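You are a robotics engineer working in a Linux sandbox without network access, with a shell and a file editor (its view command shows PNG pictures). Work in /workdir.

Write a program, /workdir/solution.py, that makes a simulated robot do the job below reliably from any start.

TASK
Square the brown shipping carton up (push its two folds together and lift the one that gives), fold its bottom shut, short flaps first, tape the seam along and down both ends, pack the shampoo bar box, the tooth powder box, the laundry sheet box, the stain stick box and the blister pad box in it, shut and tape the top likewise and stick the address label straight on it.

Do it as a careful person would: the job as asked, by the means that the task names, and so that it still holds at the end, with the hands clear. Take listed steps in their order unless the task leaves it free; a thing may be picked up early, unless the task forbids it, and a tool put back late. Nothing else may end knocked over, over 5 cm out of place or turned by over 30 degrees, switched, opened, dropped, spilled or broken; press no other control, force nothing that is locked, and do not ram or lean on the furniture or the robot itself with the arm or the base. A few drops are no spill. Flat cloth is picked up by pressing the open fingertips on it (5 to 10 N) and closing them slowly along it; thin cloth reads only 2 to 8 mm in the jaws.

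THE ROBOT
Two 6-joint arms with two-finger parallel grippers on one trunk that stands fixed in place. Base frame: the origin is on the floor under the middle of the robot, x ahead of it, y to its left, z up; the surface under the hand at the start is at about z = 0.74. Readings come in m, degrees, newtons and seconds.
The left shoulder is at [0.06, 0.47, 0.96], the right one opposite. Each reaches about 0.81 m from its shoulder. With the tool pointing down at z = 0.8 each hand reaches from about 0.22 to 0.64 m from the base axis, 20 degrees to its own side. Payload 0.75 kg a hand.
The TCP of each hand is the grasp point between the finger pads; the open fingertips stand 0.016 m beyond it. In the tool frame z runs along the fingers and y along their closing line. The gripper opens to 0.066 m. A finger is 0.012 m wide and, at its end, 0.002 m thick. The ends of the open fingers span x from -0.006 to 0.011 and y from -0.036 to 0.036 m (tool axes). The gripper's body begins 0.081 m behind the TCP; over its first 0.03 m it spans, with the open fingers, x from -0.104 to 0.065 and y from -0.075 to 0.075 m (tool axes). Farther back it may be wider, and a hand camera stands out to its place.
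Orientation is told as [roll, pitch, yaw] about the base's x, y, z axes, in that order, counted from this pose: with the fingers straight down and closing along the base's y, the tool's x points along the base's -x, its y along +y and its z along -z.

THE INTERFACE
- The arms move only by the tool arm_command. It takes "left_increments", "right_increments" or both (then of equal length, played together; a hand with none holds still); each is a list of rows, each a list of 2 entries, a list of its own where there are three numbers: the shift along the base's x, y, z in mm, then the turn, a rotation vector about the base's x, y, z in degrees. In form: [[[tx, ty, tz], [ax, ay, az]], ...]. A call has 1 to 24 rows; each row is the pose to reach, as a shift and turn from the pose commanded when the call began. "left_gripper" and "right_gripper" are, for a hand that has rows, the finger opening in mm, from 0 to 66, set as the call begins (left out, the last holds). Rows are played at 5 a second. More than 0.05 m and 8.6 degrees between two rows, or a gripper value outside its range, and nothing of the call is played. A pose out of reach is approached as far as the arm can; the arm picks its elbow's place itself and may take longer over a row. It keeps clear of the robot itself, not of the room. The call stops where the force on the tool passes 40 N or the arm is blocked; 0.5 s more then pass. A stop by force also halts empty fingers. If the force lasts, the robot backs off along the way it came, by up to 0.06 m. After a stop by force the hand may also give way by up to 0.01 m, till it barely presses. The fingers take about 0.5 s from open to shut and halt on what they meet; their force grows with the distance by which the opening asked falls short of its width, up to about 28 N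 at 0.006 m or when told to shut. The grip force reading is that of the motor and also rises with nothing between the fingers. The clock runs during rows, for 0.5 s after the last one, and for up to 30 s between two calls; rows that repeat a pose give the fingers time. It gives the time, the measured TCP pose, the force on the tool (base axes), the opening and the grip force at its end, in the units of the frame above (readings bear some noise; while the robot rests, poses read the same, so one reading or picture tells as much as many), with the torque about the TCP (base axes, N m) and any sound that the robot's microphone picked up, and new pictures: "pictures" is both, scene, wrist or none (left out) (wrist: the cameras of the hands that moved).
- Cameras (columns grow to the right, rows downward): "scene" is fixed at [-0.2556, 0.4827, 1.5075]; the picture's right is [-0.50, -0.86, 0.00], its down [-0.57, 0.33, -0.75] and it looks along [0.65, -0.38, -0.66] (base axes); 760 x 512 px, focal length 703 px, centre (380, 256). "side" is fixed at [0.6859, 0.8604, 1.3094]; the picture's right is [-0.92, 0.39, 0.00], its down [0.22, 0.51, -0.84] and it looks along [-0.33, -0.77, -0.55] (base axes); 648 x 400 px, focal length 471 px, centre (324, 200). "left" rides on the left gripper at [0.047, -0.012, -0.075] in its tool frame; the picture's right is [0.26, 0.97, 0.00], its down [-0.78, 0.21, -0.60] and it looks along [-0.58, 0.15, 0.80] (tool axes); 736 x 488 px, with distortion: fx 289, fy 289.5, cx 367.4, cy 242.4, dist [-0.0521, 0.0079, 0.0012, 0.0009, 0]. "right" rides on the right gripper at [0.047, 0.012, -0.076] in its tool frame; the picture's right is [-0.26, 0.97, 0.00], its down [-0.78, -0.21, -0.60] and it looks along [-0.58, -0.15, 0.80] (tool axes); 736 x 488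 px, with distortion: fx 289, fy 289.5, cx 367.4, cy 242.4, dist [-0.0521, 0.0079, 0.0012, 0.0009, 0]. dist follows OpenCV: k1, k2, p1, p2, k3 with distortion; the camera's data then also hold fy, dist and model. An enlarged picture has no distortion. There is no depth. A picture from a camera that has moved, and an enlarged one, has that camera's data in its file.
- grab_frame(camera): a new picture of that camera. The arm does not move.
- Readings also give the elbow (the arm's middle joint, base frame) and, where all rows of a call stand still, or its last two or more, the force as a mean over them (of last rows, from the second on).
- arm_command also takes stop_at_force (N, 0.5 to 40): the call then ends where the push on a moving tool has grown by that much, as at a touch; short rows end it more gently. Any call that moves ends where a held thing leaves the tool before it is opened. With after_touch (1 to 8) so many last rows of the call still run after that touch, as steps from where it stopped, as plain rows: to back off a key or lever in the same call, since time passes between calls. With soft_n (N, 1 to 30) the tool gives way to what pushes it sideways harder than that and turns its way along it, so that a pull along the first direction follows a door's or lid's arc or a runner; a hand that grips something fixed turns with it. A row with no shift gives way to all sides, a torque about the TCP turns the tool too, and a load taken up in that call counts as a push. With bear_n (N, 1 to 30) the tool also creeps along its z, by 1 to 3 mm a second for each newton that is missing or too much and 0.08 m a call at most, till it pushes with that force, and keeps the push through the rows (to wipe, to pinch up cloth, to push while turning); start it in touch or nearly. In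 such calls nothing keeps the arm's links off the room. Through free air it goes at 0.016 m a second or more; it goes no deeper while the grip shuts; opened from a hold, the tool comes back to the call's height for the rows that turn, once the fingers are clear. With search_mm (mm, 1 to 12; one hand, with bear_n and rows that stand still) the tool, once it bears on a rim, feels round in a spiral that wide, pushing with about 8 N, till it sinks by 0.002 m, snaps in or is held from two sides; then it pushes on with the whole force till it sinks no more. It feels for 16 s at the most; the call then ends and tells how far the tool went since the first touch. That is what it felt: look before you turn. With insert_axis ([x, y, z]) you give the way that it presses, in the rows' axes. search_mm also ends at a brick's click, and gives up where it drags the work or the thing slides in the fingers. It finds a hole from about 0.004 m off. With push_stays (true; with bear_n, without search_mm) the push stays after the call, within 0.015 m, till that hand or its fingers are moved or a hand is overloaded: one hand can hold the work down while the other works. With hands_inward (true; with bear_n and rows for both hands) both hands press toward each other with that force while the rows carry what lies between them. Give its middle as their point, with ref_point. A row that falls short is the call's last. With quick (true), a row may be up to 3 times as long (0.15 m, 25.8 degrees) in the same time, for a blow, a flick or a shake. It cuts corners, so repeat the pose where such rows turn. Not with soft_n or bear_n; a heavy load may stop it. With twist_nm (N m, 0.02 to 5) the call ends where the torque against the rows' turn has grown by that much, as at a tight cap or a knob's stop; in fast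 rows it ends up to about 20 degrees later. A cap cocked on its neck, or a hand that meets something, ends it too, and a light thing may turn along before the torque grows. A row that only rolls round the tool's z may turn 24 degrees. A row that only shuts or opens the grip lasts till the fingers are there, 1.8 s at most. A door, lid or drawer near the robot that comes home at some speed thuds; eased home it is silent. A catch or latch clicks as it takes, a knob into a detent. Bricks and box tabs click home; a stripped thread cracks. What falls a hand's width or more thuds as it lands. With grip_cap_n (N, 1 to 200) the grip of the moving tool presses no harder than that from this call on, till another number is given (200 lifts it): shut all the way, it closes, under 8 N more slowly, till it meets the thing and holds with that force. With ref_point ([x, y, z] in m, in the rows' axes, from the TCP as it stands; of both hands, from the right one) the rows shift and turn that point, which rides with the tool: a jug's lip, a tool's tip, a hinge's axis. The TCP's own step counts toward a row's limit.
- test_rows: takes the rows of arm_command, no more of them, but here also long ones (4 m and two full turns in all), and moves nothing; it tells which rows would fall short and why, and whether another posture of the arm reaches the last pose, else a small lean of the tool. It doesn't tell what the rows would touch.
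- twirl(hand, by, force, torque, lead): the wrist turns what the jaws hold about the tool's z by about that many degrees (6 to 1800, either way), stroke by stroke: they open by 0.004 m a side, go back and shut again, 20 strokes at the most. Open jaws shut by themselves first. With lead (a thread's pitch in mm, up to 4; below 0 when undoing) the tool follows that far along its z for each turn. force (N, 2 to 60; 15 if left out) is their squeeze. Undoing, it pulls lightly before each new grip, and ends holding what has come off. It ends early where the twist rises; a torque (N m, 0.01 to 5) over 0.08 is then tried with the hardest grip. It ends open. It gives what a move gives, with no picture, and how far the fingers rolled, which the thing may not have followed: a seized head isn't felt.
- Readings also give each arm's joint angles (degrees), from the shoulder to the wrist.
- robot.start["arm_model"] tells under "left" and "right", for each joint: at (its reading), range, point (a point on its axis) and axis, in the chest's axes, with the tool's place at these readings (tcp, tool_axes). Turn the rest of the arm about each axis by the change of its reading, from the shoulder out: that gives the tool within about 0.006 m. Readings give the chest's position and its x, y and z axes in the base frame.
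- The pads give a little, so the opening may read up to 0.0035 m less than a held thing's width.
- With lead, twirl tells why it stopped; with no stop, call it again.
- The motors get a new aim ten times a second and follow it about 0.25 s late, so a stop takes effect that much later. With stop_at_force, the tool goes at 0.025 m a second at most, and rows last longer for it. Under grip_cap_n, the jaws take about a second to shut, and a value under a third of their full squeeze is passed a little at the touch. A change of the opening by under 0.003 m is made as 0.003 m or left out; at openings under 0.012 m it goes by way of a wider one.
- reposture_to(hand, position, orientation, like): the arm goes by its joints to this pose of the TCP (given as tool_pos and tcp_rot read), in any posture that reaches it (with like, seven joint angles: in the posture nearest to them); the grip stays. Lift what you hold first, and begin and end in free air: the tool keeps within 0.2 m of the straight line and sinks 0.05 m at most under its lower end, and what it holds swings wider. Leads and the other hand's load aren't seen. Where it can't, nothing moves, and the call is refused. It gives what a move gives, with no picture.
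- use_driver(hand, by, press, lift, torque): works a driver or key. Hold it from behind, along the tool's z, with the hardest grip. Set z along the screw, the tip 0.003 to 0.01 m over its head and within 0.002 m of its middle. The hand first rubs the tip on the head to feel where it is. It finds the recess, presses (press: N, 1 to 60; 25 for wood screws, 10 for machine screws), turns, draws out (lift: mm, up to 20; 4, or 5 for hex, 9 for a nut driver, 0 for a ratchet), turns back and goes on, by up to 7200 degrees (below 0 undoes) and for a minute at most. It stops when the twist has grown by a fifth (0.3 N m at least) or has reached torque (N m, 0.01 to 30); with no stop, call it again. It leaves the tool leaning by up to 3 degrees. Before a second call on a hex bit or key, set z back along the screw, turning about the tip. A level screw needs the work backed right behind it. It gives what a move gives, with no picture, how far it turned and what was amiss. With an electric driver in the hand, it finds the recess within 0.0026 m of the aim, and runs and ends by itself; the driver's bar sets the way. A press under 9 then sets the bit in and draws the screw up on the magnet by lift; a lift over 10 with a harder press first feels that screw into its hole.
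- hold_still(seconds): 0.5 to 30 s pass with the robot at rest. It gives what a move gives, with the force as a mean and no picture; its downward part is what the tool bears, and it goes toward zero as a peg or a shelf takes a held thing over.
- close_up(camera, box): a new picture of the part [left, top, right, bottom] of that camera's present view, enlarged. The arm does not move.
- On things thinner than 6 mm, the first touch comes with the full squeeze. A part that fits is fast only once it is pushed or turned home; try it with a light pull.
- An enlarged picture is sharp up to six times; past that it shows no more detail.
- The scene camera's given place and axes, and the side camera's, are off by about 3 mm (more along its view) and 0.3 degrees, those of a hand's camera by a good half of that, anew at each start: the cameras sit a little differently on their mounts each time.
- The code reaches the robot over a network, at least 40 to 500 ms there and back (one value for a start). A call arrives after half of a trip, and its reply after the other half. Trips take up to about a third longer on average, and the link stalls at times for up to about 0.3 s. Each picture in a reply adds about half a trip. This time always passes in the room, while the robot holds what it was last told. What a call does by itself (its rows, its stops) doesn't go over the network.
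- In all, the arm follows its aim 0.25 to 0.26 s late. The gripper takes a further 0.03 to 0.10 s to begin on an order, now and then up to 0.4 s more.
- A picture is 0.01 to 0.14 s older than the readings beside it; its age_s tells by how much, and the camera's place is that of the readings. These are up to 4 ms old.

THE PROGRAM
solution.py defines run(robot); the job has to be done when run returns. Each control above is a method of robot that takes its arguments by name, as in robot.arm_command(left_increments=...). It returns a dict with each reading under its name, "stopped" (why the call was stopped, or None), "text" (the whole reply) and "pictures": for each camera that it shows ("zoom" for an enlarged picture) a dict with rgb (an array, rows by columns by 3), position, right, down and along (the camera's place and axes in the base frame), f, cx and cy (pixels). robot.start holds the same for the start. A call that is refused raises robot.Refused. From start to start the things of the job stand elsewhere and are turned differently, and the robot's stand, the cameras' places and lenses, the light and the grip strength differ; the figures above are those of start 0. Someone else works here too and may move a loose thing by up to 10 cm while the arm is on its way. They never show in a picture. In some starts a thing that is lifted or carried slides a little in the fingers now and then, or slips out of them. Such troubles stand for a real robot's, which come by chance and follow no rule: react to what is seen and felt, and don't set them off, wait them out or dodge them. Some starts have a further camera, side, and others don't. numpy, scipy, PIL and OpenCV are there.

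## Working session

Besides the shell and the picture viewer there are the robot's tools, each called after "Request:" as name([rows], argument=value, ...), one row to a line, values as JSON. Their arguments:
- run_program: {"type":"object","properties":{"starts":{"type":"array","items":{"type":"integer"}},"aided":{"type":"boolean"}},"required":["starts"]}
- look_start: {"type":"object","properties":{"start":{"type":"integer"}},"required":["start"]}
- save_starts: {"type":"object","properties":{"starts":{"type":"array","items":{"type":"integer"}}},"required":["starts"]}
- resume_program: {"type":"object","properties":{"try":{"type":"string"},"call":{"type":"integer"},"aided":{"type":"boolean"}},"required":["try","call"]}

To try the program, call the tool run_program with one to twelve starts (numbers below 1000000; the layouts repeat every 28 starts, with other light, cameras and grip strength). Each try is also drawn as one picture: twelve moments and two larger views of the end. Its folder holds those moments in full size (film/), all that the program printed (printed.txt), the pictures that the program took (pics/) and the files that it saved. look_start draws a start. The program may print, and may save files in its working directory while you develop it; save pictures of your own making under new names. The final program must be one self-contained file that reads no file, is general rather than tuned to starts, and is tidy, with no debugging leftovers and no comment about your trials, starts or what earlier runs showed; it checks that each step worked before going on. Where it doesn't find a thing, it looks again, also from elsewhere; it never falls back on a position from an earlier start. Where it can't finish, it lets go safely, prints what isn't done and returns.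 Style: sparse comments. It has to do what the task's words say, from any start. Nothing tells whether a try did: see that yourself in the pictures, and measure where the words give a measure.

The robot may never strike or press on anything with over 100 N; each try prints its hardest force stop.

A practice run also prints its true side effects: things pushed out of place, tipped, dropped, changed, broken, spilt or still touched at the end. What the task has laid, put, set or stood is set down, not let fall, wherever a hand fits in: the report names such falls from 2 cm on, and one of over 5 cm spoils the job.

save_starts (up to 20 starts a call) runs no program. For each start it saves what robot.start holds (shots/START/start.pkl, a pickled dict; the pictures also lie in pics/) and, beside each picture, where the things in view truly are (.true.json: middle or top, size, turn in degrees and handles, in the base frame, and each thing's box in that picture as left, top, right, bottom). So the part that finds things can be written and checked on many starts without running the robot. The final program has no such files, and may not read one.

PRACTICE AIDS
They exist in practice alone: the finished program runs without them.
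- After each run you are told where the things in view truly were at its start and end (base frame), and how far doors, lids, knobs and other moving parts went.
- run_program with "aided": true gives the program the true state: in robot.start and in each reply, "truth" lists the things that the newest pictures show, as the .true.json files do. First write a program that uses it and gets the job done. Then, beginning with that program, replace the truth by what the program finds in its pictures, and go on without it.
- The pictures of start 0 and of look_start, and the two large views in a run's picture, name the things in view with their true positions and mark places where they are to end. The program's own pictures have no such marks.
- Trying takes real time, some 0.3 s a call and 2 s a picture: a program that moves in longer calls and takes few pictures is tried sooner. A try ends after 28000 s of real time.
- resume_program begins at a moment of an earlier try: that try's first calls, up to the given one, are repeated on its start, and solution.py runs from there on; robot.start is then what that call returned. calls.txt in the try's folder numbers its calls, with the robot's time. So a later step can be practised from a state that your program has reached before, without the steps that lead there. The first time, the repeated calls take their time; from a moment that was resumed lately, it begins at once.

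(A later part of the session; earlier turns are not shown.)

View /workdir/view/p1.png

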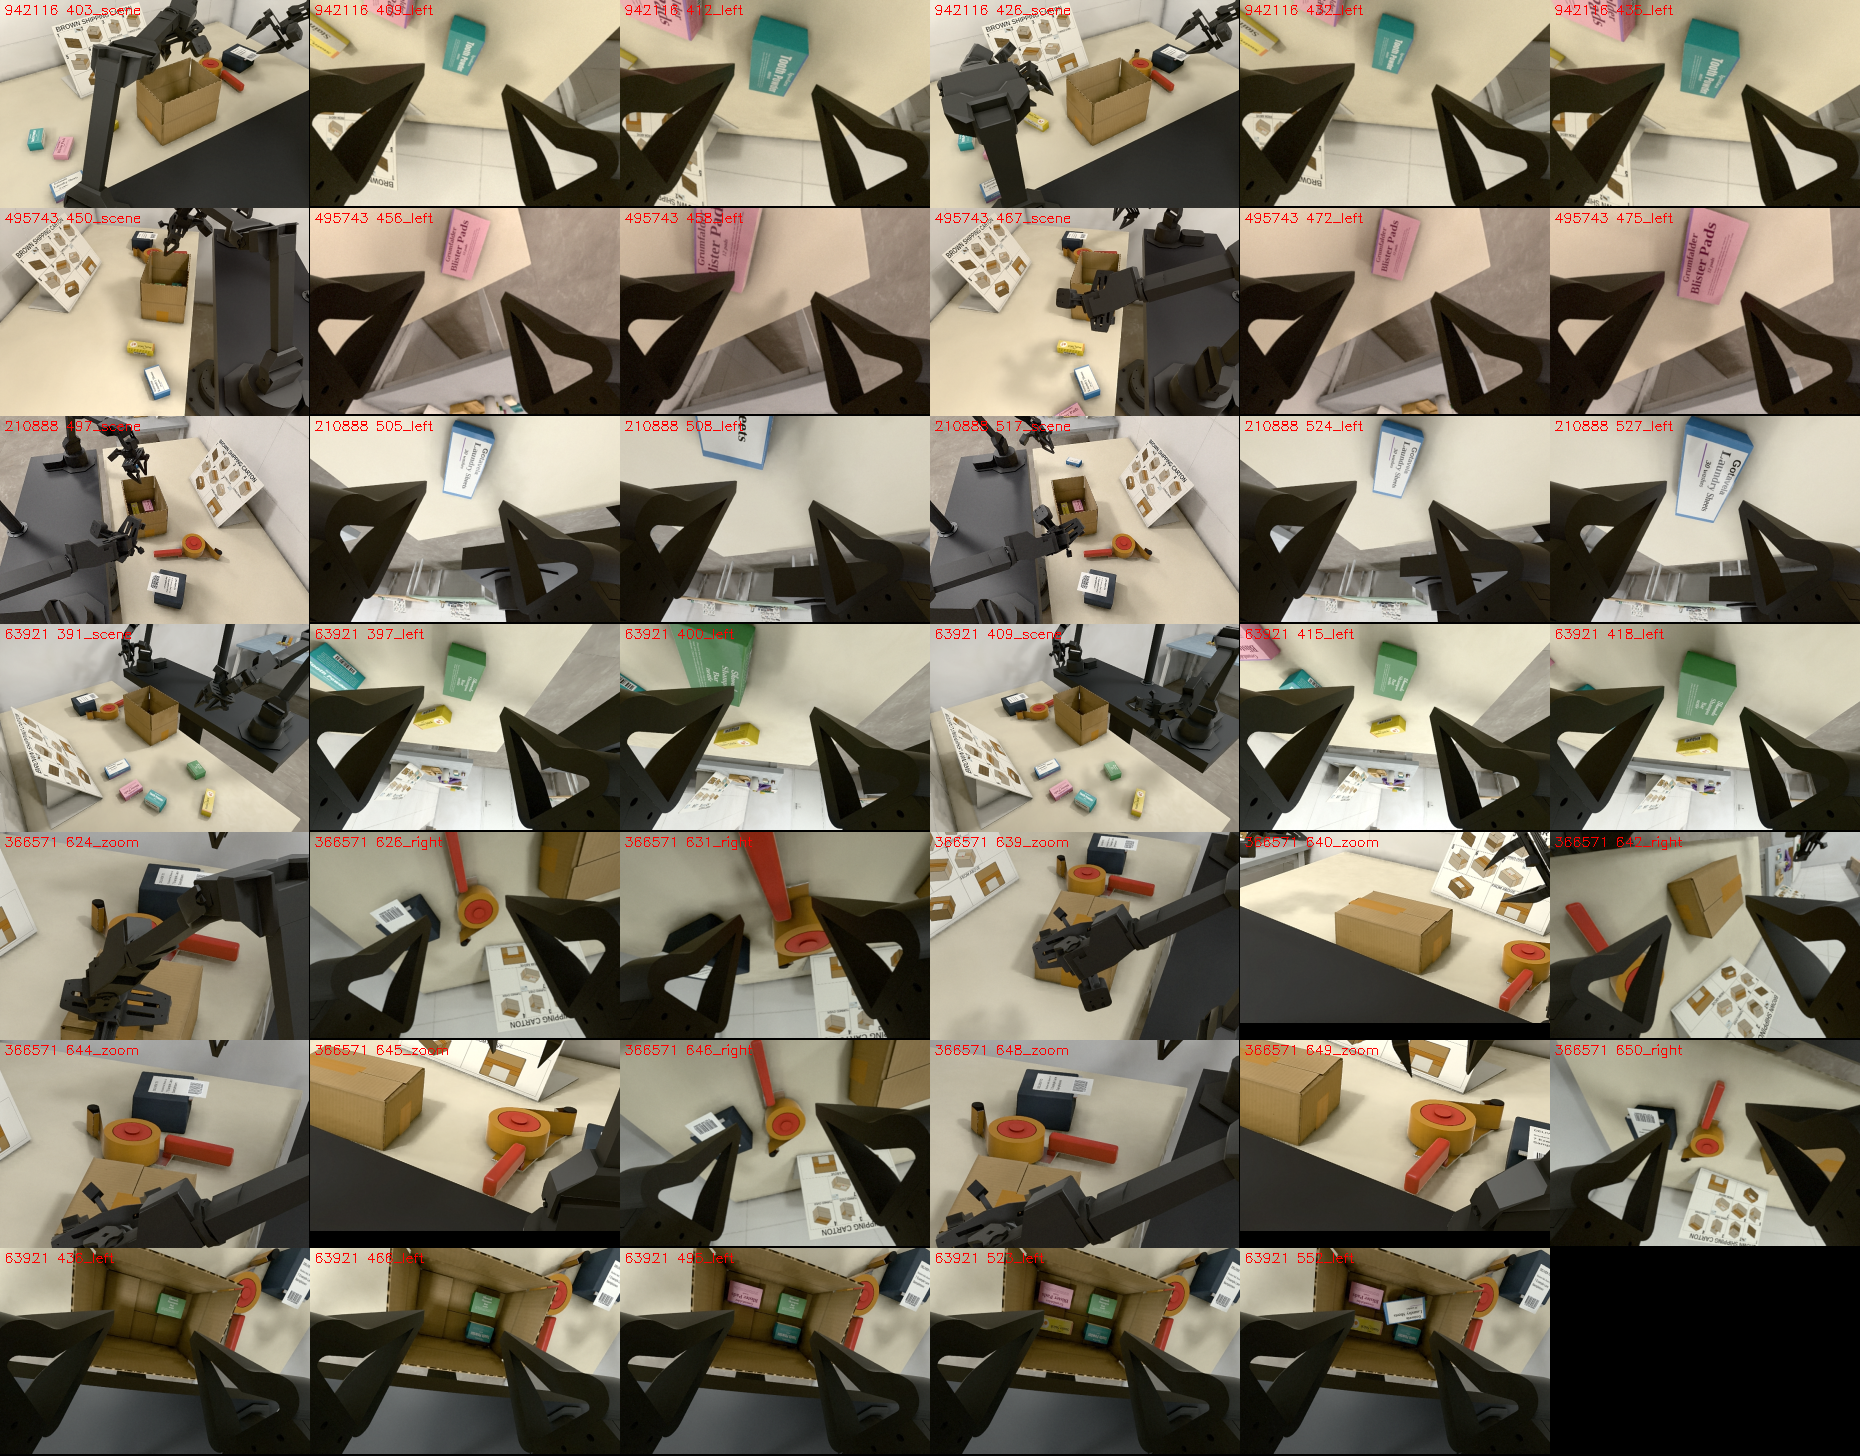

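```bash
cd /workdir && cmp solution.py runs/090_start63921/solution.py && echo "same file as the last batch"; sed -n 1,15p solution.py; grep -nE "open\(|imwrite|imread|pickle|truth|np\.(load|save)|print\(|TODO|debug" solution.py; grep -c "#" solution.py; python -m pyflakes solution.py 2>&1 | head
```

```text
same file as the last batch
"""Erects a flat carton, tapes its bottom, packs five boxes, tapes its top and labels it."""
from contextlib import suppress
from functools import cached_property, partial
from itertools import cycle, islice

import cv2
import numpy as np
from scipy.spatial import cKDTree
from scipy.spatial.transform import Rotation

X, Y, Z = np.eye(3)
TOOL0 = np.diag([-1.0, 1.0, -1.0])
HANDS = ("left", "right")
TABLE = 0.74

1213:def footprint(box):
1290:                gap = min(b.distance(footprint(there)).min() for b in taken)
1291:                if gap > 0.018 and (relay or Plan.read(self.bare, footprint(Block(there.pose, box.size + 0.03))).mean() > 0.9):
1340:                      if other != name and lane.distance(footprint(self.boxes[other])).min() < 0.03 * (not far)]
1420:                     if min(zone.distance(footprint(box)).min() for zone in self.zones) < 0.004 or not self.handy(name, box)]
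2262:                print(f"Gave up: {why}. Not done:", "; ".join(what for what, _ in steps[k:]))
14
python3.13: No module named pyflakes
```

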